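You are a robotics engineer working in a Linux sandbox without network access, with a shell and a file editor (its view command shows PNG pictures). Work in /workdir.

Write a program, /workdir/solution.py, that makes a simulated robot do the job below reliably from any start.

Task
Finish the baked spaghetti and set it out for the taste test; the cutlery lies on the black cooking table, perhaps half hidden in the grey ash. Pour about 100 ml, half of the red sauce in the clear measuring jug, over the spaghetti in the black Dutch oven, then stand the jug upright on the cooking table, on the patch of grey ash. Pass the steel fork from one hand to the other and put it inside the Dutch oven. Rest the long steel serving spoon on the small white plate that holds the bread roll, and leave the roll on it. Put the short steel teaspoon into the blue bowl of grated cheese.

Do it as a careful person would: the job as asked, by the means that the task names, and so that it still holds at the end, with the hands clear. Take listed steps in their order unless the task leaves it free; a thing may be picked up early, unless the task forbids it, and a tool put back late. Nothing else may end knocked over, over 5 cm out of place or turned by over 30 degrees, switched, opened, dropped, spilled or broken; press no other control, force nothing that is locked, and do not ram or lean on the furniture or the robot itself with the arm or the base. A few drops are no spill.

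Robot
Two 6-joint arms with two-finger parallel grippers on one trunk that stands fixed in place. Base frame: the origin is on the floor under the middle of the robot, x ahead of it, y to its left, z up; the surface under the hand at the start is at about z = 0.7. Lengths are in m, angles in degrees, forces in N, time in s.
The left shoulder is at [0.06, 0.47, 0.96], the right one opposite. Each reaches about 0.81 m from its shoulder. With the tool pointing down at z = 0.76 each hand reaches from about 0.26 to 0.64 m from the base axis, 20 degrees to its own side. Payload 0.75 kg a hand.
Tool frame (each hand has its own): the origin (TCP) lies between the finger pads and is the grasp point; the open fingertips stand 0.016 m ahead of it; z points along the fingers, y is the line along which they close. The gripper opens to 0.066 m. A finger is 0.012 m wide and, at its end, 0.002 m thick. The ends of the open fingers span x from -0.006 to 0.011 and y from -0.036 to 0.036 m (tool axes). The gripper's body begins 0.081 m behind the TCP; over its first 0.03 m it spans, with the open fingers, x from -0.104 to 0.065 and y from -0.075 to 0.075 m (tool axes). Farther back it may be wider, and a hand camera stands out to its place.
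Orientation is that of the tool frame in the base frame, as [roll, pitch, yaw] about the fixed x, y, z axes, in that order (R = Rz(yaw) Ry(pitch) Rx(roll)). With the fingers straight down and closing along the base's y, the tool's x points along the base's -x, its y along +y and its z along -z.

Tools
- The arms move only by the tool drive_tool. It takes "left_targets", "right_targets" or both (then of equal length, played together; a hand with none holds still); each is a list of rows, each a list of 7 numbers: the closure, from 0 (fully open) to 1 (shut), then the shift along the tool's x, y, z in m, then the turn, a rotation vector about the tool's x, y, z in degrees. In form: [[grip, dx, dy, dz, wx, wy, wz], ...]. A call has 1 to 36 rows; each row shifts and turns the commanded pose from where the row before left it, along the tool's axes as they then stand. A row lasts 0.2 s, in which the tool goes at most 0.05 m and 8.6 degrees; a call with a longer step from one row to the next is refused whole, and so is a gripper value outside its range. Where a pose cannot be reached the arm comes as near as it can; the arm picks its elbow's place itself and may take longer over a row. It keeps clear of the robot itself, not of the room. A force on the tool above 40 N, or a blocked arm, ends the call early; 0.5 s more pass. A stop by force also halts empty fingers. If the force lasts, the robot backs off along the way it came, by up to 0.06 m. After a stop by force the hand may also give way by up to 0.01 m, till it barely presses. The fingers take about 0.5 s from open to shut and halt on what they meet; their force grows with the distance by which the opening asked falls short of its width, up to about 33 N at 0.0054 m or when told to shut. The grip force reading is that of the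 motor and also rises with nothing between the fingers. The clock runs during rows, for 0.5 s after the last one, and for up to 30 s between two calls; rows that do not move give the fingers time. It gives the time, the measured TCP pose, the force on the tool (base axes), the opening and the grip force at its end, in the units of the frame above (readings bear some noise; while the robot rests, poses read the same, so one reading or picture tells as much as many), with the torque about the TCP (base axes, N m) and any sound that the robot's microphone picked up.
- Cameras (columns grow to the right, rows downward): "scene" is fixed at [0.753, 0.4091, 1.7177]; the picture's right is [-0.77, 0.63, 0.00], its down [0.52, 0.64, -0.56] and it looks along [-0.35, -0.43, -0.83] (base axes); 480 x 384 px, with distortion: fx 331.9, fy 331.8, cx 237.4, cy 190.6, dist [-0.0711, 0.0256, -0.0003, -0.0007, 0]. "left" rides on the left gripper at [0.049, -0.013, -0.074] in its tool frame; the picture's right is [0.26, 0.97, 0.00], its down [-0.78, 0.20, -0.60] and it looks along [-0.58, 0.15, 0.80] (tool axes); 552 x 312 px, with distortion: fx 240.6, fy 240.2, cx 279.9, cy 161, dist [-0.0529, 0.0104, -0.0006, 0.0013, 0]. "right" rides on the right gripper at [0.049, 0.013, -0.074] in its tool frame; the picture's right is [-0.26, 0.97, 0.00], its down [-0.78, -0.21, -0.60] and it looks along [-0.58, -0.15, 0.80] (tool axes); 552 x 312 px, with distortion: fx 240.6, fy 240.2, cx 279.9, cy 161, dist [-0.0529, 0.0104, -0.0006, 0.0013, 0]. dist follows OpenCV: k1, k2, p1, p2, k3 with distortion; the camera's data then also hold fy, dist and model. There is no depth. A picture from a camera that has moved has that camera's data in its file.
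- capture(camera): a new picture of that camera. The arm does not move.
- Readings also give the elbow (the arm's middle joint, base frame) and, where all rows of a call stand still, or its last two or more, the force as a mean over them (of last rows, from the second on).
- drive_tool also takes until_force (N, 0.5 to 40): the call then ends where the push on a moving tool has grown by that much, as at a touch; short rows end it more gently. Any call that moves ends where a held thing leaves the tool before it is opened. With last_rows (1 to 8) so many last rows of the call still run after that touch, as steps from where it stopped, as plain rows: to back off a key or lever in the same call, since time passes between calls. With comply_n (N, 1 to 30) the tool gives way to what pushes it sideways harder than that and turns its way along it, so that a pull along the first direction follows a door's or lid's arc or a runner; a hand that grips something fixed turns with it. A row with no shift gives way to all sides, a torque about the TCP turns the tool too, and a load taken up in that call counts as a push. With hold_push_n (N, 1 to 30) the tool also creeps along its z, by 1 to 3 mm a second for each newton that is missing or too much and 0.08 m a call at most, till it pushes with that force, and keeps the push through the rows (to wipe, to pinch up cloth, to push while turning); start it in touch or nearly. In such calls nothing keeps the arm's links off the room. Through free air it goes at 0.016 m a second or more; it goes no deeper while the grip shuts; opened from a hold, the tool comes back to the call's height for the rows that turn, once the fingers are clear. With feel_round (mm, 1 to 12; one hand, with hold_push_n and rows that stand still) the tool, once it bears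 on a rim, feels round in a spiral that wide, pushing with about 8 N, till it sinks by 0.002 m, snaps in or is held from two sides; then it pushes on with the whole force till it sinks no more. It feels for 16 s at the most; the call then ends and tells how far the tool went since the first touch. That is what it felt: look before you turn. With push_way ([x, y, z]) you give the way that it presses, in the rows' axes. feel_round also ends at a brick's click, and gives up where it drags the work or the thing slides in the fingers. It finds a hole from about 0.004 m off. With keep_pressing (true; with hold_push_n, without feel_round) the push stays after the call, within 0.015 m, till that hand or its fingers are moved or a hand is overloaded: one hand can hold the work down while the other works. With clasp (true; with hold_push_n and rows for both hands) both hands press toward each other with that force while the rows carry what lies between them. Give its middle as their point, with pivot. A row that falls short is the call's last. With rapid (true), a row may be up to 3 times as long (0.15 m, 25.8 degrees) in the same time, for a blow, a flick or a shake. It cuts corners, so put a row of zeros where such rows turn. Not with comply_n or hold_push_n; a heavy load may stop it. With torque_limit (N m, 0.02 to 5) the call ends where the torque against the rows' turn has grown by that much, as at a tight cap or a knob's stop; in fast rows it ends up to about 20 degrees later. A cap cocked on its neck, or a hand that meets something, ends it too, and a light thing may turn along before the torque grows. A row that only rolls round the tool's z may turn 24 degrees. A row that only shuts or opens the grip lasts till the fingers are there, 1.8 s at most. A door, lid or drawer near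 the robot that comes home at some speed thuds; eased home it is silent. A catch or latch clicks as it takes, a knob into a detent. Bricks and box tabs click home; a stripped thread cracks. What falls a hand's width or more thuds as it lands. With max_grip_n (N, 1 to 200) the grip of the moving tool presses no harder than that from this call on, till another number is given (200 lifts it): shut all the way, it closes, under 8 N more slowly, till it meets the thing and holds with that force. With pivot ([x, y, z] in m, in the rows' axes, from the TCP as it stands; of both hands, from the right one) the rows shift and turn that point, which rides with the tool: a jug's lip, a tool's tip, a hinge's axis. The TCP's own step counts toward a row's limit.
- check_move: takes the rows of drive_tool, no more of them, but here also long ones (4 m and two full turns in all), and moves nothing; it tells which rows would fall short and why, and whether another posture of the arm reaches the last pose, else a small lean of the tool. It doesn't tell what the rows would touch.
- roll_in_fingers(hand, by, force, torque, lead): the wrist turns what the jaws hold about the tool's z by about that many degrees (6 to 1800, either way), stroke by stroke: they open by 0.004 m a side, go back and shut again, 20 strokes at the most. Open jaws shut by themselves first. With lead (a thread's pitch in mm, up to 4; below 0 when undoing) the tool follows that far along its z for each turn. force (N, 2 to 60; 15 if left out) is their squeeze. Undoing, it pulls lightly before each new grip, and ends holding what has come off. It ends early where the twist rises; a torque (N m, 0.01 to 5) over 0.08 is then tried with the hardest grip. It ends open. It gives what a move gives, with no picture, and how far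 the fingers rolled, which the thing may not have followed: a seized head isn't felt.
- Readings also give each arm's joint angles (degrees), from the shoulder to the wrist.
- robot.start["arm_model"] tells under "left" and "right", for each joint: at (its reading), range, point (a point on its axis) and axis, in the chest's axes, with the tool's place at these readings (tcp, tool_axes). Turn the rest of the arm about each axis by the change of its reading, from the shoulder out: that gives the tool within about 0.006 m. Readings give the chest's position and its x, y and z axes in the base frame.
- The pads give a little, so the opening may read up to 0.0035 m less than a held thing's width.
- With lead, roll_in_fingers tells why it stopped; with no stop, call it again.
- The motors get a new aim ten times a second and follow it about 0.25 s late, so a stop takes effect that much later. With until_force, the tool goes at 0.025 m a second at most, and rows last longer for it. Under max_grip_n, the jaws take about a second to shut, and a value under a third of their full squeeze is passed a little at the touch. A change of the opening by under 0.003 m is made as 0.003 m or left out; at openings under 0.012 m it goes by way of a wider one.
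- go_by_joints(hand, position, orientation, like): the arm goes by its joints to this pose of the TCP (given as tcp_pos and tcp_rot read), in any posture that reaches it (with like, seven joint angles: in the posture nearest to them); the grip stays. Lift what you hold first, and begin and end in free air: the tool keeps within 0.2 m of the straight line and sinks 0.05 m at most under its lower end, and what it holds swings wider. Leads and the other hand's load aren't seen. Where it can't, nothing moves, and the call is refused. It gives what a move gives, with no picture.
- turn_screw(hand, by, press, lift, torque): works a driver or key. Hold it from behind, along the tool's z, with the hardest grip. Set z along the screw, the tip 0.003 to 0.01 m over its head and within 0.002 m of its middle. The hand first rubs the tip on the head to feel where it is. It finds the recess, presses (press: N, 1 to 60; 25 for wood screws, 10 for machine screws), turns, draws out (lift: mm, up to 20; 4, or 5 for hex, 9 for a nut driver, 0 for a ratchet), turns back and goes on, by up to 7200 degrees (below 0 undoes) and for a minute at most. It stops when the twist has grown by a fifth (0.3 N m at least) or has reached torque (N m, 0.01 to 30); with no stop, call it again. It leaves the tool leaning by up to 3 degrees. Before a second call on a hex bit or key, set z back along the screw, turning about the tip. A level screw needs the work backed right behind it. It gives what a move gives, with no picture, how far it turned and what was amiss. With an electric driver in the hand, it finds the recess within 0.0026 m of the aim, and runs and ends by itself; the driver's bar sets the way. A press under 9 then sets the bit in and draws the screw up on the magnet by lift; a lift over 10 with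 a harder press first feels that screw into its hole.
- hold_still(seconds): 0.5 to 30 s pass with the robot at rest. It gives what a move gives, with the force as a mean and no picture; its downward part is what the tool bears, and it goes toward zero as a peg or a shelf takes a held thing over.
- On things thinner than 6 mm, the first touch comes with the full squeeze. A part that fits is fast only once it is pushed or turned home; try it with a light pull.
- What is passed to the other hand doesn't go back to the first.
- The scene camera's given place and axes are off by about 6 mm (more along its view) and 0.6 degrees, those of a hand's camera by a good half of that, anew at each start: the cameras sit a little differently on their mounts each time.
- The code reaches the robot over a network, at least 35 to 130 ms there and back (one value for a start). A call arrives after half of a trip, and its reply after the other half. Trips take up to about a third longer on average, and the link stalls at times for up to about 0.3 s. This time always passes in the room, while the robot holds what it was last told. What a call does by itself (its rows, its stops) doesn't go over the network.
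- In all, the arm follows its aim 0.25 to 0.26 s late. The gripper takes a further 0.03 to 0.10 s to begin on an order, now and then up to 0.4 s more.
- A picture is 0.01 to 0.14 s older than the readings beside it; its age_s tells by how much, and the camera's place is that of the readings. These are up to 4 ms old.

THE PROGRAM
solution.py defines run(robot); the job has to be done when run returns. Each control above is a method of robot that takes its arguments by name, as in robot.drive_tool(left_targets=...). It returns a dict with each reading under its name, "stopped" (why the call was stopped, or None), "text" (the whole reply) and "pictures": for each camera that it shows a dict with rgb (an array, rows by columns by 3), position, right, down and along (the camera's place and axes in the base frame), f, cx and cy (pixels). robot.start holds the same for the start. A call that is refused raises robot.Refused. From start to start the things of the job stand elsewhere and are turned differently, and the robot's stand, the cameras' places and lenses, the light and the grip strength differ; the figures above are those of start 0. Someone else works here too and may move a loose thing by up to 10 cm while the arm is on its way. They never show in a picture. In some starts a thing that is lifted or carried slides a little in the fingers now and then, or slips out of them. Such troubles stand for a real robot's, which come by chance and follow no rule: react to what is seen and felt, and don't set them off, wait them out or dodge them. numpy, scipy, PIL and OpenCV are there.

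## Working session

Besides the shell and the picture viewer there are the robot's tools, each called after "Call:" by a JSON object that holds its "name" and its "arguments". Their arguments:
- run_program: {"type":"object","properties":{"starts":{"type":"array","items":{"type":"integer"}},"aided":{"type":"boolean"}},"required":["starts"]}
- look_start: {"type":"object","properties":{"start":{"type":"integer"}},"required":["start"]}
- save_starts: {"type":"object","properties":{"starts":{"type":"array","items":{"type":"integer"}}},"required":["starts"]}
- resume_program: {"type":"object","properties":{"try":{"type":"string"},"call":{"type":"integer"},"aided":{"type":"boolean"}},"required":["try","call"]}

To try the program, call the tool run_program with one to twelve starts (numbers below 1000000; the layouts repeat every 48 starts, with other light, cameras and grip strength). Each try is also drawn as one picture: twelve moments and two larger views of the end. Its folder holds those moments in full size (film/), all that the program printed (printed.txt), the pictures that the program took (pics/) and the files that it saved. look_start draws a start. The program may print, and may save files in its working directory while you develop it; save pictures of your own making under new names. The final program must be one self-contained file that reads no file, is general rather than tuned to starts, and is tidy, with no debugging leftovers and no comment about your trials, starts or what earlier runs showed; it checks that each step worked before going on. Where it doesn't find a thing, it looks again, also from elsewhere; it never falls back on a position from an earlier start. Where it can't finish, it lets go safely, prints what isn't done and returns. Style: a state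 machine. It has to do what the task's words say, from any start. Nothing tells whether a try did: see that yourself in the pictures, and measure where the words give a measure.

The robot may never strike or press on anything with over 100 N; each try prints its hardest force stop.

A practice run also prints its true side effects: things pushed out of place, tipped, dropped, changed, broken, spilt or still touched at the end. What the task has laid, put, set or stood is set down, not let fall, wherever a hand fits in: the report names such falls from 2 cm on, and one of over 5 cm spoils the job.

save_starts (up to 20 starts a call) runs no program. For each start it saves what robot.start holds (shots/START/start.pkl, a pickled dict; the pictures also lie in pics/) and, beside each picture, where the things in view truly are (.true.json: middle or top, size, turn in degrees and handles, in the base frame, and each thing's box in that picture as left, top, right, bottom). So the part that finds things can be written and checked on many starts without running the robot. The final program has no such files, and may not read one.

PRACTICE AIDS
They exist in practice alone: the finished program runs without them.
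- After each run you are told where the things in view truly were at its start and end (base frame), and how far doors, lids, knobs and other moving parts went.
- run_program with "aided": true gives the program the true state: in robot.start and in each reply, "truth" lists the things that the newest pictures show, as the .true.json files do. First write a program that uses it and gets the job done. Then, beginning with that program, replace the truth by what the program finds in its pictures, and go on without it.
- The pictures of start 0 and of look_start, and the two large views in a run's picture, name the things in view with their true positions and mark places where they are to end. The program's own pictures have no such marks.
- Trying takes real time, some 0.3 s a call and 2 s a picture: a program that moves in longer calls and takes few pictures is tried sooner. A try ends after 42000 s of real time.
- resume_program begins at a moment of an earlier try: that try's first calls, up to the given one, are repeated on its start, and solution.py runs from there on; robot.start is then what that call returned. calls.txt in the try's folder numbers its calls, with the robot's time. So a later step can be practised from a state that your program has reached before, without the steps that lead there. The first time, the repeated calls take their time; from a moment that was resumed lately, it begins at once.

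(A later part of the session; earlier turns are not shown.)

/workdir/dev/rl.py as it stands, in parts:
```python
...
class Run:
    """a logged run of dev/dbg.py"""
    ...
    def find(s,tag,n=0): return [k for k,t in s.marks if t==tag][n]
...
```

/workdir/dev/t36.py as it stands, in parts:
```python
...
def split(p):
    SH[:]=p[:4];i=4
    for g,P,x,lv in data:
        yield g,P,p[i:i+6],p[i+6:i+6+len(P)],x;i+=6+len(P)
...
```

```bash
cd /workdir; cat src/ii_pouring.py src/j_job.py; cat dev/build.sh dev/rec.py dev/dbg.py dev/rl.py dev/tm.py dev/ed.py dev/t30.py
```

```text
class Pouring:
    """One visit of the jug to the oven. The jug is tipped to the tilt at which it keeps the wanted volume,
    and back to lesser tilts, at which the sauce is measured."""

    MEASURING_TILTS = ((34, 50), (42, 54), (28, 46))

    def __init__(self, hands):
        self.hands, self.arm, self.jug = hands, hands.right, hands.things["jug"]
        self.direction = hands.room.pouring_direction(self.jug.grip)[1]
        if self.direction is None:
            raise Setback("the jug cannot be tipped over the oven")
        self.gauge = Gauge(self.jug.grip, hands.sauce)
        self.tilt, self.lead = 0.0, 0.0

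    def path(self, tilts):
        return self.hands.room.pouring_poses(self.direction, tilts) @ self.jug.grip

    def tip(self, tilt, pace):
        self.arm.follow(self.path(np.linspace(self.tilt, tilt, int(abs(tilt - self.tilt)) + 2)), pace)
        self.tilt = tilt
        self.hands.check_hold(self.arm)

    def measure(self):
        for tilts in self.MEASURING_TILTS:
            views = []
            for tilt in sorted(tilts, key=lambda tilt: abs(tilt - self.tilt)):
                self.tip(tilt, 0.3)
                self.arm.wait(1.0)
                views.append(self.hands.snap(self.arm))
            if self.gauge.read(views):
                self.jug.grip, self.jug.shape, self.hands.sauce = self.gauge.grip, jug_shape(self.gauge.volume), self.gauge.volume
                return
        raise Setback("the sauce in the jug cannot be measured")

    def pour_off(self, amount):
        """Pours so many ml, and learns by how much the tilt has to lead the computed one."""
        tilt = Gauge.tilt_for(self.gauge.volume - amount) + self.lead
        self.tip(Gauge.tilt_for(self.gauge.volume) + self.lead - 6, 0.25)
        self.tip(tilt, 0.06)
        self.arm.wait(5.0)
        self.measure()
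        self.lead = np.clip(tilt - Gauge.tilt_for(self.gauge.volume), -10, 10)


# ------------------------------------------------------------------ the job

class State(enum.Enum):
    """Each state's value is the name of the job's method that does its work and returns the next state."""

    SURVEY = "survey"
    TAKE_JUG = "take_jug"
    POUR = "pour"
    STAND_JUG = "stand_jug"
    TAKE_FORK = "take_fork"
    PASS_FORK = "pass_fork"
    LAY_FORK = "lay_fork"
    LAY_SPOON = "lay_spoon"
    LAY_TEASPOON = "lay_teaspoon"
    REVIEW = "review"
    RECOVER = "recover"
    GIVE_UP = "give_up"
    END = None


class Job:
    MOST_VISITS = 9
    SAUCE_TOLERANCE = 6.0

    def __init__(self, robot):
        self.hands = Hands(robot)
        self.room, self.things, (self.left, self.right) = self.hands.room, self.hands.things, self.hands.arms
        self.jug, self.fork = self.things["jug"], self.things["fork"]
        self.keep = None
        self.poured = False
        self.setback = None

    def run(self):
        for arm in self.hands.arms:
            arm.take_command()
        state, visits = State.SURVEY, Counter()
        while state is not State.END:
            visits[state] += 1
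            if visits[state] > self.MOST_VISITS:
                state = State.GIVE_UP
            try:
                state = getattr(self, state.value)()
            except (Setback, self.hands.robot.Refused) as setback:
                print(f"{state.name}: {setback}")
                self.setback, state = setback, State.END if state is State.GIVE_UP else State.RECOVER
        undone = ["pouring the sauce"] * (not self.poured)
        undone += [f"placing the {name}" for name in ("jug", "fork", "serving spoon", "teaspoon") if not self.things[name].done]
        print("Not done: " + ", ".join(undone) if undone else "The job is done.")

    def next_step(self):
        """The first step that is still open."""
        if any(thing.pose is None for thing in self.things.values()):
            return State.SURVEY
        if not self.poured:
            return State.POUR if self.right.held is self.jug and self.right.grips.widths == POURING_GRIPS.widths else State.TAKE_JUG
        if not self.jug.done:
            return State.STAND_JUG
        if not self.fork.done:
            return State.LAY_FORK if self.right.held is self.fork else State.PASS_FORK if self.left.held is self.fork else State.TAKE_FORK
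        if not self.things["serving spoon"].done:
            return State.LAY_SPOON
        return State.REVIEW if self.things["teaspoon"].done else State.LAY_TEASPOON

    def survey(self):
        self.hands.survey()
        return self.next_step()

    def take_jug(self):
        takers = {self.right: self.room.pouring_grips()}
        move = self.room.best_pick(self.jug, takers) if self.jug.standing else None
        if move is None:
            self.hands.bring_within_reach(self.jug, takers)
            return State.TAKE_JUG
        self.hands.take(self.jug, move, takers[self.right])
        return State.POUR

    def pour(self):
        pouring = Pouring(self.hands)
        self.hands.go(self.right, pouring.path([0])[0])
        self.hands.glance()
        try:
            pouring.measure()
            if self.keep is None:
                self.keep = self.hands.sauce - (PORTION + self.hands.sauce / 2) / 2
            for share in (0.45, 0.85, 1, 1, 1, 1):
                if self.hands.sauce > self.keep + self.SAUCE_TOLERANCE:
                    pouring.pour_off(share * (self.hands.sauce - self.keep))
        finally:
            pouring.tip(0, 0.4)
        self.poured = self.hands.sauce <= self.keep + self.SAUCE_TOLERANCE
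        return self.next_step()

    def stand_jug(self):
        if self.right.held is self.jug:
            self.hands.bring_within_reach(self.jug, {self.left: GRIPS["jug"]})
            self.hands.park(self.right)
            return State.STAND_JUG
        thing, move = self.room.way_to_ash(*self.hands.ash)
        self.hands.carry_out(thing, move)
        self.jug.done = thing is self.jug
        return self.next_step()

    def take_fork(self):
        takers = self.room.takers(self.fork)
        move = self.room.best_pick(self.fork, takers)
        if move is None:
            self.hands.bring_within_reach(self.fork, takers)
            return State.TAKE_FORK
        self.hands.take(self.fork, move, takers[self.left])
        return State.PASS_FORK

    def pass_fork(self):
        self.hands.pass_fork()
        return State.LAY_FORK

    def lay(self, thing, grips):
        move = self.room.best_move(thing, self.hands.arms, grips, *self.room.homes(thing))
        if move is None:
            self.hands.bring_within_reach(thing, self.room.takers(thing))
        else:
            self.hands.carry_out(thing, move, self.things[HOMES[thing.name][0]])
            thing.done = True
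            views = []
            for _ in range(2):
                views.append(self.hands.look_at(thing.shape, thing.pose, views, move.arm))
        return self.next_step()

    def lay_fork(self):
        return self.lay(self.fork, PASSING_GRIPS)

    def lay_spoon(self):
        return self.lay(self.things["serving spoon"], GRIPS["serving spoon"])

    def lay_teaspoon(self):
        return self.lay(self.things["teaspoon"], GRIPS["teaspoon"])

    def review(self):
        for arm in self.hands.arms:
            self.hands.park(arm)
        return State.END

    def recover(self):
        for arm in self.hands.arms:
            if arm.held:
                self.hands.check_hold(arm)
        for arm in self.hands.arms:
            if not arm.held and arm.pose[2, 3] < 1.0:
                self.hands.back_off(arm)
        for arm in sorted(self.hands.arms, key=lambda arm: arm.held is not None):
            self.hands.park(arm)
        holding = any(arm.held for arm in self.hands.arms)
        return self.next_step() if holding and not isinstance(self.setback, Surprise) else State.SURVEY

    def give_up(self):
        for arm in self.hands.arms:
            if arm.held:
                self.hands.carry_out(arm.held, self.room.best_move(arm.held, [arm], arm.grips, *self.room.free_places(arm.held)))
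            self.hands.park(arm)
        return State.END


def run(robot):
    Job(robot).run()
#!/bin/bash
cd /workdir
cat src/head.py $(LC_ALL=C ls src/[a-y]*_*.py) "$@" > solution.py
python3 -m py_compile solution.py && wc -l solution.py
import pickle,time
class Rec:
    def __init__(s,robot):
        s.r=robot;s.start=robot.start;s.Refused=robot.Refused;s.log=[('start',{},s.cl(robot.start))]
    def cl(s,r): return {k:(v if k!='pictures' else {c:dict(p) for c,p in v.items()}) for k,v in r.items()}
    def __getattr__(s,n):
        def f(**k):
            r=getattr(s.r,n)(**k); s.log.append((n,k,s.cl(r))); return r
        return f
    def save(s): pickle.dump(s.log,open('log.pkl','wb'))
np.set_printoptions(precision=1,suppress=True,linewidth=220)
import time,traceback
def run(robot):
    robot=Rec(robot);job=Job(robot);W=job.hands;robot.marks=[];t0=time.time()
    def mark(tag):
        robot.log.append(('mark',{},dict(tag=tag,things={k:(None if t.pose is None else t.pose.copy(),None if t.grip is None else t.grip.copy(),t.done) for k,t in W.things.items()},
            held=[a.held and a.held.name for a in W.arms],pose=[a.pose for a in W.arms],mount=[a.mount for a in W.arms],w=[a.error_weights for a in W.arms],table=W.room.table.pose,ash=W.ash,sauce=W.sauce,
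            scene=W.scene_error.copy(),strength={k:t.strength for k,t in W.things.items()})))
    def hook(o,n):
        f=getattr(o,n)
        def g(*a,**k):
            mark('>'+n)
            r=f(*a,**k);mark('<'+n);return r
        setattr(o,n,g)
    for s in State:
        if s.value: hook(job,s.value)
    for n in ('take','put','grasp','let_go','glance'): hook(W,n)
    snap=W.snap
    def snap2(arm):
        v=snap(arm);robot.log[-1][2]['placed']=(v.error.copy(),v.located,arm.mount.copy(),arm.mask_margin,arm.held and (arm.held.name,arm.held.grip.copy()));return v
    W.snap=snap2
    try: job.run()
    except Exception: print(traceback.format_exc()[-900:])
    finally:
        print(' '.join(''.join(w[:2] for w in r['tag'][1:].split('_')) for n,a,r in robot.log if n=='mark' and r['tag'][0]=='>' and r['tag'][1:] in [s.value for s in State]),f'left {W.sauce:.0f} keep {job.keep or 0:.0f} real {time.time()-t0:.0f}')
        robot.save()
from lib import *
class Run:
    """a logged run of dev/dbg.py"""
    def __init__(s,run):
        s.log=load_log(run);s.rb=FakeRobot(s.log[0][2]);s.marks=[(k,r['tag']) for k,(n,a,r) in enumerate(s.log) if n=='mark']
    def find(s,tag,n=0): return [k for k,t in s.marks if t==tag][n]
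    def arms(s,k):
        arms=[Arm(s.rb,n) for n in('left','right')]
        m=[r for n,a,r in s.log[:k+1] if n=='mark'][-1];rd=[r for n,a,r in s.log[:k+1] if 'left_tcp_pos' in r][-1]
        for a,mo,w in zip(arms,m['mount'],m['w']): a.note(rd);a.mount=mo;a.error_weights=w;a.mask_margin=7
        return arms,m
    def room(s,k):
        arms,m=s.arms(k);P=Planner(arms);P.table.pose=m['table']
        for n,(p,g,d) in m['things'].items(): t=P.things[n];t.pose,t.grip,t.done=p,g,d
        for a,h in zip(arms,m['held']):
            if h: a.held=P.things[h];a.grips=GRIPS[h]
        P.ash=m['ash'];return P
    def view(s,k):
        n,a,r=s.log[k];cam=a['camera']
        if cam=='scene': v=View(r['pictures'][cam])
        else:
            arm=Arm(s.rb,cam);arm.note([r for n,a,r in s.log[:k+1] if 'left_tcp_pos' in r][-1]);e,loc,arm.mount,arm.mask_margin,held=r['placed']
            v=View(r['pictures'][cam],arm);v.place(e);v.located=loc;v.held=held
        v.k=k;v.name=cam;v.truth={t['name']:t for t in r.get('truth') or []};return v
    def snaps(s,a=0,b=None): return [k for k in range(a,b or len(s.log)) if s.log[k][0]=='capture']
    def views(s,a=0,b=None): return [s.view(k) for k in s.snaps(a,b)]
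    def show(s,a,b,names=()):
        for k in range(a,min(b,len(s.log))):
            n,arg,r=s.log[k]
            if n=='mark': print(k,r['tag']);continue
            t=' '.join(f"{t['name'][:7]}{np.round(np.array(t['centre'])*1e3).astype(int)}t{t.get('tilt')}y{t.get('yaw')}" for t in r.get('truth') or [] if t['name'] in names)
            if n=='capture': print(k,'cap',arg['camera'][0],int(r.get('placed',(0,0))[1]),t);continue
            h='left' if 'left_targets' in arg or arg.get('hand')=='left' else 'right'
            print(k,n[:4],h[0],len(arg.get(h+'_targets',[])),np.round(np.array(r[h+'_tcp_pos'])*1e3).astype(int),np.round(r[h+'_force']).astype(int),r[h+'_gripper_width'],r['stopped'] or '',r['text'].split('sound')[1][:60] if 'sound' in r['text'] else '')
from rl import *
for run in sys.argv[1:]:
    R=Run(run);st=None;T={};last=0;order=[]
    names=[s.value for s in State]
    for n,a,r in R.log[1:]:
        if n=='mark':
            if r['tag'][0]=='>' and r['tag'][1:] in names: st=f"{len(order)}{r['tag'][1:]}";order.append(st);T[st]=[0,0,0,0]
            continue
        if 'clock' not in r or st is None: continue
        d=r['clock']-last;last=r['clock']
        rows=len(a.get('left_targets') or a.get('right_targets') or [])
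        mv=min(d,rows*.2+.65 if n=='drive_tool' else a.get('seconds',0)+.1 if n=='hold_still' else .15 if n=='capture' else 1)
        T[st][0]+=mv;T[st][1]+=d-mv;T[st][2]+=n=='drive_tool';T[st][3]+=n=='capture'
    print(run,' '.join(f'{s.lstrip("0123456789")}:{m:.0f}+{c:.0f}({d},{p})' for s,(m,c,d,p) in T.items()),round(last))
def sub(p,*pairs):
    s=open(p).read()
    for a,b in pairs:
        assert s.count(a)==1,(p,a,s.count(a))
        s=s.replace(a,b)
    open(p,'w').write(s)
from lib import *
import json
def world(n):
    st=pickle.load(open(f'shots/{n}/start.pkl','rb'));T={}
    for f in sorted(glob.glob(f'shots/{n}/pics/*.true.json')):
        j=json.load(open(f));j=j if isinstance(j,list) else next(v for v in j.values() if isinstance(v,list))
        for t in j: T.setdefault(t['name'],t)
    rb=FakeRobot(st);arms=[Arm(rb,k) for k in('left','right')]
    for a in arms: a.read=shift(.28,a.shoulder[1],1.12)@turn('y',180)
    P=Planner(arms)
    if 'cooking table coal spot' in T: sp=np.array(T['cooking table coal spot']['top'])
    else: sp=np.array(T['bread plate']['centre'])+[-.08,.18,0]
    P.table.pose=lying(sp[0]-.2,sp[1]+.23,0)
    NM={'oven':'dutch oven','plate':'bread plate','roll':'bread plate','bowl':'parmesan bowl'}
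    for k in P.things:
        t=T.get(NM.get(k,k))
        if k=='jug':
            j=T['measuring jug'];c=np.array(j['centre']);h=unit((np.array(j['handles'][0])-c)*[1,1,0]);ax=c-.015*h;P.things[k].pose=lying(ax[0],ax[1],bearing(h))
        elif t: P.things[k].pose=lying(t['centre'][0],t['centre'][1],t['yaw'] if k in CUTLERY else 0)
        elif k=='plate' or k=='roll': P.things[k].pose=lying(sp[0]+.08,sp[1]-.18,0)
        else: print(n,'no',k);P.things[k].done=True
    g=level_grid(sp[:2]-.15,sp[:2]+.15,.015,.7).reshape(-1,3);d=np.linalg.norm(g[:,:2]-sp[:2]-[-.01,.02],axis=1);cov=np.clip(.5+(.105-d)/.09,0,1)
    return P,g[cov>.5],cov[cov>.5]
def plan(n):
    t0=time.time();P,spots,cov=world(n);L,R=P.arms;J=P.things['jug'];s=f'{n:2d} '
    def stop(th,takers,tag):
        nonlocal s
        goals,costs=P.stopovers(th,takers);m=P.best_move(th,P.arms,GRIPS[th.name],goals,costs)
        if m is None: s+=f' {tag}:NONE';return False
        s+=f' {tag}:{m.arm.name[0]}{m.cost:.0f}';th.pose=m.goal;th.grip=None;m.arm.held=None;return True
    G=P.pouring_grips();s+=str(np.round(G.costs).astype(int));m=P.best_pick(J,{R:G})
    if m is None: stop(J,{R:G},'prejug');m=P.best_pick(J,{R:G})
    if m is None: return s+' NOPOUR'
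    s+=f" pour{m.cost:.0f}f{int(np.abs(m.grip-POURING_GRIPS.poses[0]).max()>.1)}b{P.pouring_direction(m.grip)[1]}";J.grip=m.grip;R.held=J
    if not stop(J,{L:GRIPS['jug']},'mid'): return s
    for it in range(4):
        th,m=P.way_to_ash(spots,cov)
        if m is None: return s+' NOASH'
        if th is J: break
        s+=f' aside {th.name[:3]}:{m.arm.name[0]}{m.cost:.0f}';th.pose=m.goal
    J.pose=m.goal;s+=f" ash{m.cost:.0f} cov{cov[np.linalg.norm(spots-J.centre,axis=1).argmin()]:.2f}"
    F=P.things['fork']
    if not F.done:
        m=P.best_pick(F,P.takers(F))
        if m is None: return s+' NOFORK'
        F.grip=m.grip;L.held=F;h=P.handover();s+=f' fork{m.cost:.0f}'+(f'h{h.cost:.0f}z{h.goal[2,3]:.2f}' if h else ' NOHAND');L.held=None;F.grip=None;F.pose=None
    for k in ('serving spoon','teaspoon'):
        th=P.things[k]
        if th.done: continue
        m=P.best_move(th,P.arms,GRIPS[k],*P.homes(th))
        if m is None: stop(th,P.takers(th),'via');m=P.best_move(th,P.arms,GRIPS[k],*P.homes(th))
        if m is None: s+=f' NO {k}';continue
        s+=f' {k[:3]}:{m.arm.name[0]}{m.cost:.0f}';th.pose=m.goal
    return s+f' {time.time()-t0:.0f}s'
if __name__=='__main__':
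    for n in map(int,sys.argv[1:]): print(plan(n),flush=True)
```

```bash
cd /workdir; export OMP_NUM_THREADS=1 OPENBLAS_NUM_THREADS=1; python3 dev/tm.py 019_start0 019_start12 019_start23 019_start36 019_start3 019_start18; for s in 0 12 23 36 3 18; do tail -n 1 runs/019_start$s/printed.txt; done; ls runs/019_start0; head -5 runs/019_start0/calls.txt; sed -n 225,262p src/b_views.py; cat dev/lib.py
```

```text
019_start0 survey:74+24(18,0) take_jug:22+3(11,0) pour:123+20(21,0) stand_jug:30+3(7,0) stand_jug:35+21(17,0) stand_jug:42+9(17,0) take_fork:18+3(9,0) pass_fork:33+6(12,0) lay_fork:30+3(11,0) lay_spoon:53+7(21,0) lay_teaspoon:51+9(19,0) review:4+1(1,0) 622
019_start12 survey:82+22(20,0) take_jug:24+7(11,0) pour:117+15(21,0) stand_jug:21+2(6,0) stand_jug:38+13(20,0) stand_jug:34+12(15,0) stand_jug:48+7(19,0) take_fork:23+2(12,0) pass_fork:40+6(14,0) lay_fork:24+1(10,0) lay_spoon:15+1(7,0) recover:7+1(2,0) survey:80+20(19,0) lay_spoon:48+9(21,0) lay_teaspoon:60+6(22,0) review:7+1(1,0) 796
019_start23 survey:67+18(16,0) take_jug:19+4(11,0) pour:92+14(16,0) stand_jug:22+2(7,0) stand_jug:41+5(18,0) take_fork:26+2(16,0) pass_fork:35+5(14,0) lay_fork:24+1(9,0) lay_spoon:74+5(29,0) lay_teaspoon:69+6(24,0) review:4+0(1,0) 536
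019_start36 survey:102+30(22,0) take_jug:56+13(24,0) take_jug:34+4(20,0) pour:96+16(17,0) stand_jug:25+3(7,0) stand_jug:36+14(16,0) stand_jug:34+5(15,0) take_fork:16+2(8,0) pass_fork:33+6(14,0) lay_fork:21+2(7,0) lay_spoon:54+5(22,0) lay_teaspoon:49+7(20,0) review:9+1(2,0) 672
019_start3 survey:62+22(16,0) take_jug:21+5(12,0) pour:4+0(1,0) recover:0+0(0,0) recover:7+0(2,0) survey:65+16(16,0) take_jug:45+18(24,0) take_jug:31+5(17,0) pour:92+18(16,0) stand_jug:23+3(9,0) stand_jug:20+18(11,0) recover:0+0(0,0) recover:8+0(2,0) survey:83+27(18,0) stand_jug:46+21(21,0) stand_jug:44+10(21,0) take_fork:20+4(10,0) pass_fork:6+0(1,0) recover:0+0(0,0) recover:9+0(2,0) survey:83+26(19,0) take_fork:16+6(9,0) pass_fork:40+5(17,0) lay_fork:32+3(11,0) lay_spoon:60+7(26,0) lay_teaspoon:48+9(19,0) review:6+1(1,0) 1096
019_start18 survey:68+21(17,0) take_jug:26+4(16,0) pour:116+19(20,0) stand_jug:21+3(6,0) stand_jug:36+11(15,0) stand_jug:53+13(22,0) take_fork:22+3(13,0) pass_fork:25+2(8,0) recover:17+0(3,0) survey:169+32(29,0) pass_fork:25+7(8,0) recover:0+0(0,0) recover:0+0(0,0) recover:0+0(0,0) recover:0+0(0,0) recover:0+0(0,0) recover:0+0(0,0) recover:0+0(0,0) recover:0+0(0,0) give_up:0+0(0,0) 692
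su taju po stju stju stju tafo pafo lafo lasp late re left 110 keep 111 real 16917
su taju po stju stju stju stju tafo pafo lafo lasp re su lasp late re left 107 keep 106 real 9848
su taju po stju stju tafo pafo lafo lasp late re left 113 keep 108 real 25766
su taju taju po stju stju stju tafo pafo lafo lasp late re left 114 keep 110 real 10052
su taju po re re su taju taju po stju stju re re su stju stju tafo pafo re re su tafo pafo lafo lasp late re left 90 keep 92 real 17603
su taju po stju stju stju tafo pafo re su pafo re re re re re re re re giup left 111 keep 108 real 36067
calls.txt
film
film.png
log.pkl
pics
printed.txt
solution.py
1 0.8 s go_by_joints
2 1.7 s go_by_joints
3 2.8 s drive_tool
4 3.8 s drive_tool
5 8.0 s drive_tool
    def adjust(self, rounds=6):
        views, count = self.views, len(self.views)
        seen_in = np.concatenate([np.full(len(marks), k) for k, (marks, _) in enumerate(self.sightings)])
        marks = np.concatenate([marks for marks, _ in self.sightings])
        slopes = np.vstack([slopes for _, slopes in self.sightings])
        shared = np.bincount(marks)[marks] > 1
        used, mark = np.unique(marks[shared], return_inverse=True)
        which, slope = seen_in[shared], slopes[shared]
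        focal = np.array([view.K[0, 0] for view in views])[which]
        prior = self.prior()
        for k in range(rounds if len(used) else 0):
            R = np.array([view.pose[:3, :3] for view in views])[which]
            eye = np.array([view.eye for view in views])[which]
            pivot = np.array([view.true_tool[:3, 3] for view in views])[which]
            X = self.points[used][mark]
            p = ((X - eye)[:, None] @ R)[:, 0]
            seen = p[:, :2] / p[:, 2:]
            miss = (slope - seen) * focal[:, None]
            scale = max(0.6, 20.0 / 4 ** k)
            weight = 1 / (1 + (miss ** 2).sum(1) / scale ** 2) / 0.6 ** 2
            by_point = (np.swapaxes(R[:, :, :2], 1, 2) - seen[:, :, None] * R[:, None, :, 2]) * (focal / p[:, 2])[:, None, None]
            by_view = np.concatenate([-by_point, np.cross(by_point, (X - pivot)[:, None])], 2)
            point_t = np.swapaxes(by_point, 1, 2) * weight[:, None, None]
            view_t = np.swapaxes(by_view, 1, 2) * weight[:, None, None]

            PP, gp = np.zeros((len(used), 3, 3)), np.zeros((len(used), 3))
            VV, gv = np.zeros((count, 6, 6)), np.zeros((count, 6))
            VP = np.zeros((len(used), count, 6, 3))
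            np.add.at(PP, mark, point_t @ by_point)
            np.add.at(gp, mark, (point_t @ miss[:, :, None])[..., 0])
            np.add.at(VV, which, view_t @ by_view)
            np.add.at(gv, which, (view_t @ miss[:, :, None])[..., 0])
            np.add.at(VP, (mark, which), view_t @ by_point)
            rise = self.heights[used] - self.points[used, 2]
            flat = self.LEVEL_SPREAD ** 2 / (self.LEVEL_SPREAD ** 2 + rise ** 2) ** 2
            plane = np.c_[self.points[used, :2], np.ones(len(used))]
            PP[:, 2, 2] += flat
            gp[:, 2] += flat * (plane @ np.linalg.solve(plane.T * flat @ plane, plane.T * flat @ rise))
import sys,pickle,json,time,glob,os; sys.path.insert(0,'/workdir/dev')
for f in ['/workdir/src/head.py']+sorted(glob.glob('/workdir/src/[a-y]*_*.py')): exec(compile(open(f).read(),f,'exec'))
from mont import mont
np.set_printoptions(precision=1,suppress=True,linewidth=220)
class FakeRobot:
    def __init__(s,start): s.start=start
def load_log(run):
    run=(glob.glob(f'/workdir/runs/{run}')+glob.glob(f'/workdir/runs/{run}*'))[0]
    return pickle.load(open(f'{run}/log.pkl','rb'))
def load_views(run,locate=True):
    log=load_log(run);rb=FakeRobot(log[0][2])
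    arms={n:Arm(rb,n) for n in('left','right')};V=[];M=TableMap(list(arms.values()))
    for k,(n,a,r) in enumerate(log):
        if 'left_tcp_pos' in r:
            for x in arms.values():x.note(r)
        for c,p in r.get('pictures',{}).items():
            if k==0 and c!='scene': continue
            v=View(p,arms.get(c));v.name=c;v.k=k;v.truth=r.get('truth')
            if locate and v.arm: M.add(v)
            V.append(v)
    return log,arms,V,M
def truth(log):
    T={}
    for n,a,r in log[::-1]:
        for t in r.get('truth') or []: T[t['name']]=t
    return T
def draw(im,v,P,col,k=1,closed=False,n=8):
    P=np.asarray(P,float)
    if closed:P=np.vstack([P,P[:1]])
    Q=np.vstack([np.linspace(a,b,n) for a,b in zip(P[:-1],P[1:])])
    Q=Q[v.local(Q)[:,2]>0.02]
    if len(Q)>1: cv2.polylines(im,[np.round(((v.project(Q)+0.5)*k-0.5)*16).astype(np.int32)],False,col,1,cv2.LINE_AA,4)
def dots(im,v,P,col,k=1):
    P=np.asarray(P,float).reshape(-1,3);P=P[v.local(P)[:,2]>0.02]
    for u in (v.project(P)+.5)*k-.5:
        if 0<=u[0]<im.shape[1]-1 and 0<=u[1]<im.shape[0]-1: im[int(round(u[1])),int(round(u[0]))]=col
def bgr(v,k=1): return cv2.resize(v.rgb[...,::-1],None,fx=k,fy=k,interpolation=cv2.INTER_CUBIC)
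def crop(im,v,P,k,size):
    u=((v.project(np.array([P]))[0]+.5)*k).astype(int);h=size//2
    p=cv2.copyMakeBorder(im,size,size,size,size,0);u=np.clip(u,-h,[im.shape[1]+h,im.shape[0]+h])+size
    return p[u[1]-h:u[1]+h,u[0]-h:u[0]+h].copy()
def cached(n):
    D=pickle.load(open(f'/workdir/dev/c_{n}.pkl','rb'));rb=FakeRobot(D['start']);arms={k:Arm(rb,k) for k in('left','right')};V=[]
    for k in arms: arms[k].error_weights=D['w'][k]
    for p,name,read,opening,err,loc in D['views']:
        a=arms.get(name)
        if a: a.read=read;a.opening=opening
        v=View(p,a);v.name=name;v.place(err);v.located=loc;V.append(v)
    return V,D['truth'],arms
SETS=[0,3,8,12,13,15,17,18,19,23,28,31,33,39,45,47]
```

```bash
cd /workdir; export OMP_NUM_THREADS=1 OPENBLAS_NUM_THREADS=1; cat > dev/tl.py <<'E'
from rl import *
R=Run(sys.argv[1]);a=R.find('>'+sys.argv[2],int(sys.argv[3]) if len(sys.argv)>3 else 0);last=[r for n,_,r in R.log[:a] if 'clock' in r][-1]['clock'];out=[]
for k in range(a,len(R.log)):
    n,arg,r=R.log[k]
    if n=='mark':
        out.append('\n'+r['tag'] if r['tag'][1:] in [s.value for s in State] else r['tag']);continue
    if 'clock' not in r: continue
    h='l' if 'left_targets' in arg else 'r';rows=len(arg.get('left_targets') or arg.get('right_targets') or [])
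    out.append((f"{h}{rows}" if n=='drive_tool' else n[:3])+f":{r['clock']-last:.1f}");last=r['clock']
print(' '.join(out))
E
python3 dev/tl.py 019_start0 pour
cat > dev/t43.py <<'E'
from rl import *
for run in ['019_start0','019_start12','019_start23','019_start36','019_start3']:
    R=Run(run);o=[]
    for k,t in R.marks:
        if t in('>grasp','>let_go'):
            n,a,r=R.log[k+1];h='left' if 'left_targets' in a else 'right'
            o.append(f"{t[1]}{r[h+'_gripper_width']*1e3:.1f}/{R.log[k+2][2][h+'_gripper_width']*1e3:.1f}")
    print(' '.join(o))
E
python3 dev/t43.py
```

```text
>pour r36:8.5 r28:6.3 >glance <glance r21:5.3 hol:1.6 r12:3.6 hol:1.6 r9:3.8 r27:6.1 hol:5.7 r12:3.0 hol:1.7 r11:3.4 hol:1.7 r21:6.5 r29:6.5 hol:5.6 r14:3.5 hol:1.6 r11:3.5 hol:1.6 r23:6.6 r22:5.1 hol:5.6 r15:3.7 hol:1.6 r11:3.7 hol:1.7 r24:7.1 r22:5.1 hol:5.7 r15:3.6 hol:1.7 r11:3.5 hol:1.6 r17:5.5 
<pour 
>stand_jug >put r36:9.2 r27:6.1 >glance <glance r6:2.4 r8:2.3 >let_go r2:1.2 hol:1.2 r10:2.6 <let_go <put r34:7.6 
<stand_jug 
>stand_jug >take l2:17.1 l20:4.8 >glance <glance l3:1.4 l3:1.3 l3:1.2 l3:1.3 l3:2.0 l6:1.9 l5:2.5 l3:1.3 >grasp l2:1.8 hol:1.2 <grasp l7:2.0 <take >put l27:6.4 >glance <glance l6:2.7 l7:2.0 >let_go l2:1.1 hol:1.1 l10:2.7 <let_go <put 
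<stand_jug 
>stand_jug >take l2:3.0 l14:3.7 >glance <glance l3:1.6 l3:2.3 l3:1.2 l3:1.3 l7:2.0 l5:2.7 >grasp l2:2.1 hol:1.1 <grasp l7:2.0 <take >put l36:8.6 l36:7.9 l5:1.6 >glance <glance l6:2.8 l8:2.2 >let_go l2:1.3 hol:1.1 l10:2.7 <let_go <put 
<stand_jug 
>take_fork >take l2:1.3 l25:5.9 >glance <glance l3:1.4 l3:1.3 l3:1.9 l6:1.8 l5:2.0 >grasp l2:1.7 hol:1.1 <grasp l7:2.1 <take 
<take_fork 
>pass_fork l36:9.0 l3:1.3 r2:1.5 r32:7.2 r3:1.3 r6:2.3 r4:2.1 r4:2.1 >grasp r2:1.6 hol:1.1 <grasp l2:1.9 l10:2.7 l19:4.6 
<pass_fork 
>lay_fork >put r36:8.1 r17:4.0 >glance <glance r7:2.6 r3:1.3 r3:1.3 r3:1.3 r7:2.0 >let_go r2:1.3 hol:1.2 r10:2.6 <let_go <put r7:2.3 r19:5.0 
<lay_fork 
>lay_spoon >take r18:4.8 l2:1.1 l22:5.2 >glance <glance l3:1.5 l3:1.2 l3:1.3 l7:2.9 l5:2.2 >grasp l2:1.7 hol:1.1 <grasp l7:2.1 <take >put l36:8.3 l4:1.5 >glance <glance l6:2.6 l3:1.2 l3:1.3 l3:1.3 l7:2.0 >let_go l2:1.3 hol:1.1 l10:2.7 <let_go <put l18:4.5 l26:7.1 
<lay_spoon 
>lay_teaspoon >take l2:1.8 l31:7.2 >glance <glance l3:1.4 l3:2.0 l3:1.2 l3:1.3 l7:2.1 l3:1.9 l5:1.6 >grasp l2:1.8 hol:1.1 <grasp l7:2.1 <take >put l36:8.3 l22:5.0 >glance <glance l6:2.9 l7:2.2 >let_go l2:2.1 hol:1.1 l10:2.7 <let_go <put l9:2.7 l25:6.9 
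<lay_teaspoon 
>review l17:4.8 
<review
g47.9/47.9 l63.6/63.6 g6.5/6.5 l18.4/18.4 g2.7/2.7 l19.4/19.4 g5.8/5.8 g5.8/5.8 l21.8/21.8 g7.8/7.8 l17.7/17.7 g4.8/4.8 l17.7/17.7
g48.0/48.0 l63.6/63.6 g6.0/6.0 l18.0/18.0 g4.3/4.3 l17.5/17.5 g2.6/2.6 l19.7/19.7 g6.0/6.0 g4.8/4.8 l21.8/21.8 g7.9/7.9 l17.5/17.5 g4.8/4.8 l17.8/17.8
g47.9/47.9 l64.3/64.3 g3.3/3.3 l20.4/20.4 g6.2/6.2 g4.7/4.7 l21.6/21.6 g9.1/9.1 l18.1/18.1 g4.6/4.6 l17.6/17.6
g3.0/3.0 l20.0/20.0 g47.8/47.8 l64.5/64.5 g6.3/6.3 l18.2/18.2 g2.5/2.5 l19.5/19.5 g6.0/6.0 g6.0/6.0 l21.7/21.7 g7.5/7.5 l18.5/18.5 g4.5/4.5 l17.5/17.5
g47.9/47.9 g2.7/2.7 l19.8/19.8 g47.9/47.9 l64.6/64.6 g6.1/6.1 g6.1/6.1 l17.9/17.9 g2.7/2.7 l19.8/19.8 g6.1/6.1 g5.7/5.7 g6.1/6.1 l22.0/22.0 g8.7/8.7 l17.9/17.9 g4.6/4.6 l18.2/18.2
```

```bash
cd /workdir; export OMP_NUM_THREADS=1 OPENBLAS_NUM_THREADS=1; cat > dev/t44.py <<'E'
from rl import *
for run in ['019_start3','018_start3','016_start3','019_start18']:
    R=Run(run)
    for k,(n,a,r) in enumerate(R.log):
        if n!='mark' and (r.get('stopped') or 'out of reach' in r.get('text','')):
            h='left' if 'left_targets' in a else 'right'
            print(run,k,r['stopped'],'|',r[h+'_gripper_width'],R.log[k+1][2].get(h+'_gripper_width'),[l[:150] for l in r['text'].split('\n') if 'sound' in l or 'reach' in l])
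E
python3 dev/t44.py; cat runs/019_start3/printed.txt | cut -c1-150
```

```text
019_start3 59 stopped in row 10 (right hand): the held thing left the tool; the commanded pose is now the measured one | 0.0 0.0 []
019_start3 252 stopped in row 7 (left hand): the held thing left the tool; the commanded pose is now the measured one | 0.0 0.0 []
019_start3 402 stopped in row 12 (left hand): the held thing left the tool; the commanded pose is now the measured one | 0.0 0.0 []
019_start18 247 None | 0.0437 0.0437 ['right hand out of reach, approached as far as the arm can: row 12 (row 12: joint 4 at its end (1 is at the shoulder); short by 0.004 m and 1.0 degrees']
019_start18 316 None | 0.0437 0.0437 ['right hand out of reach, approached as far as the arm can: row 3 (row 3: joint 4 at its end (1 is at the shoulder); short by 0.008 m and 1.0 degrees)']
POUR: the right arm was held up (stopped in row 10 (right hand): the held thing left the tool; the commanded pose is now the measured one)
RECOVER: the jug has slipped out of the right hand
STAND_JUG: the left arm was held up (stopped in row 7 (left hand): the held thing left the tool; the commanded pose is now the measured one)
RECOVER: the fork has slipped out of the left hand
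PASS_FORK: the left arm was held up (stopped in row 12 (left hand): the held thing left the tool; the commanded pose is now the measured one)
RECOVER: the fork has slipped out of the left hand
The job is done.
su taju po re re su taju taju po stju stju re re su stju stju tafo pafo re re su tafo pafo lafo lasp late re left 90 keep 92 real 17603
```

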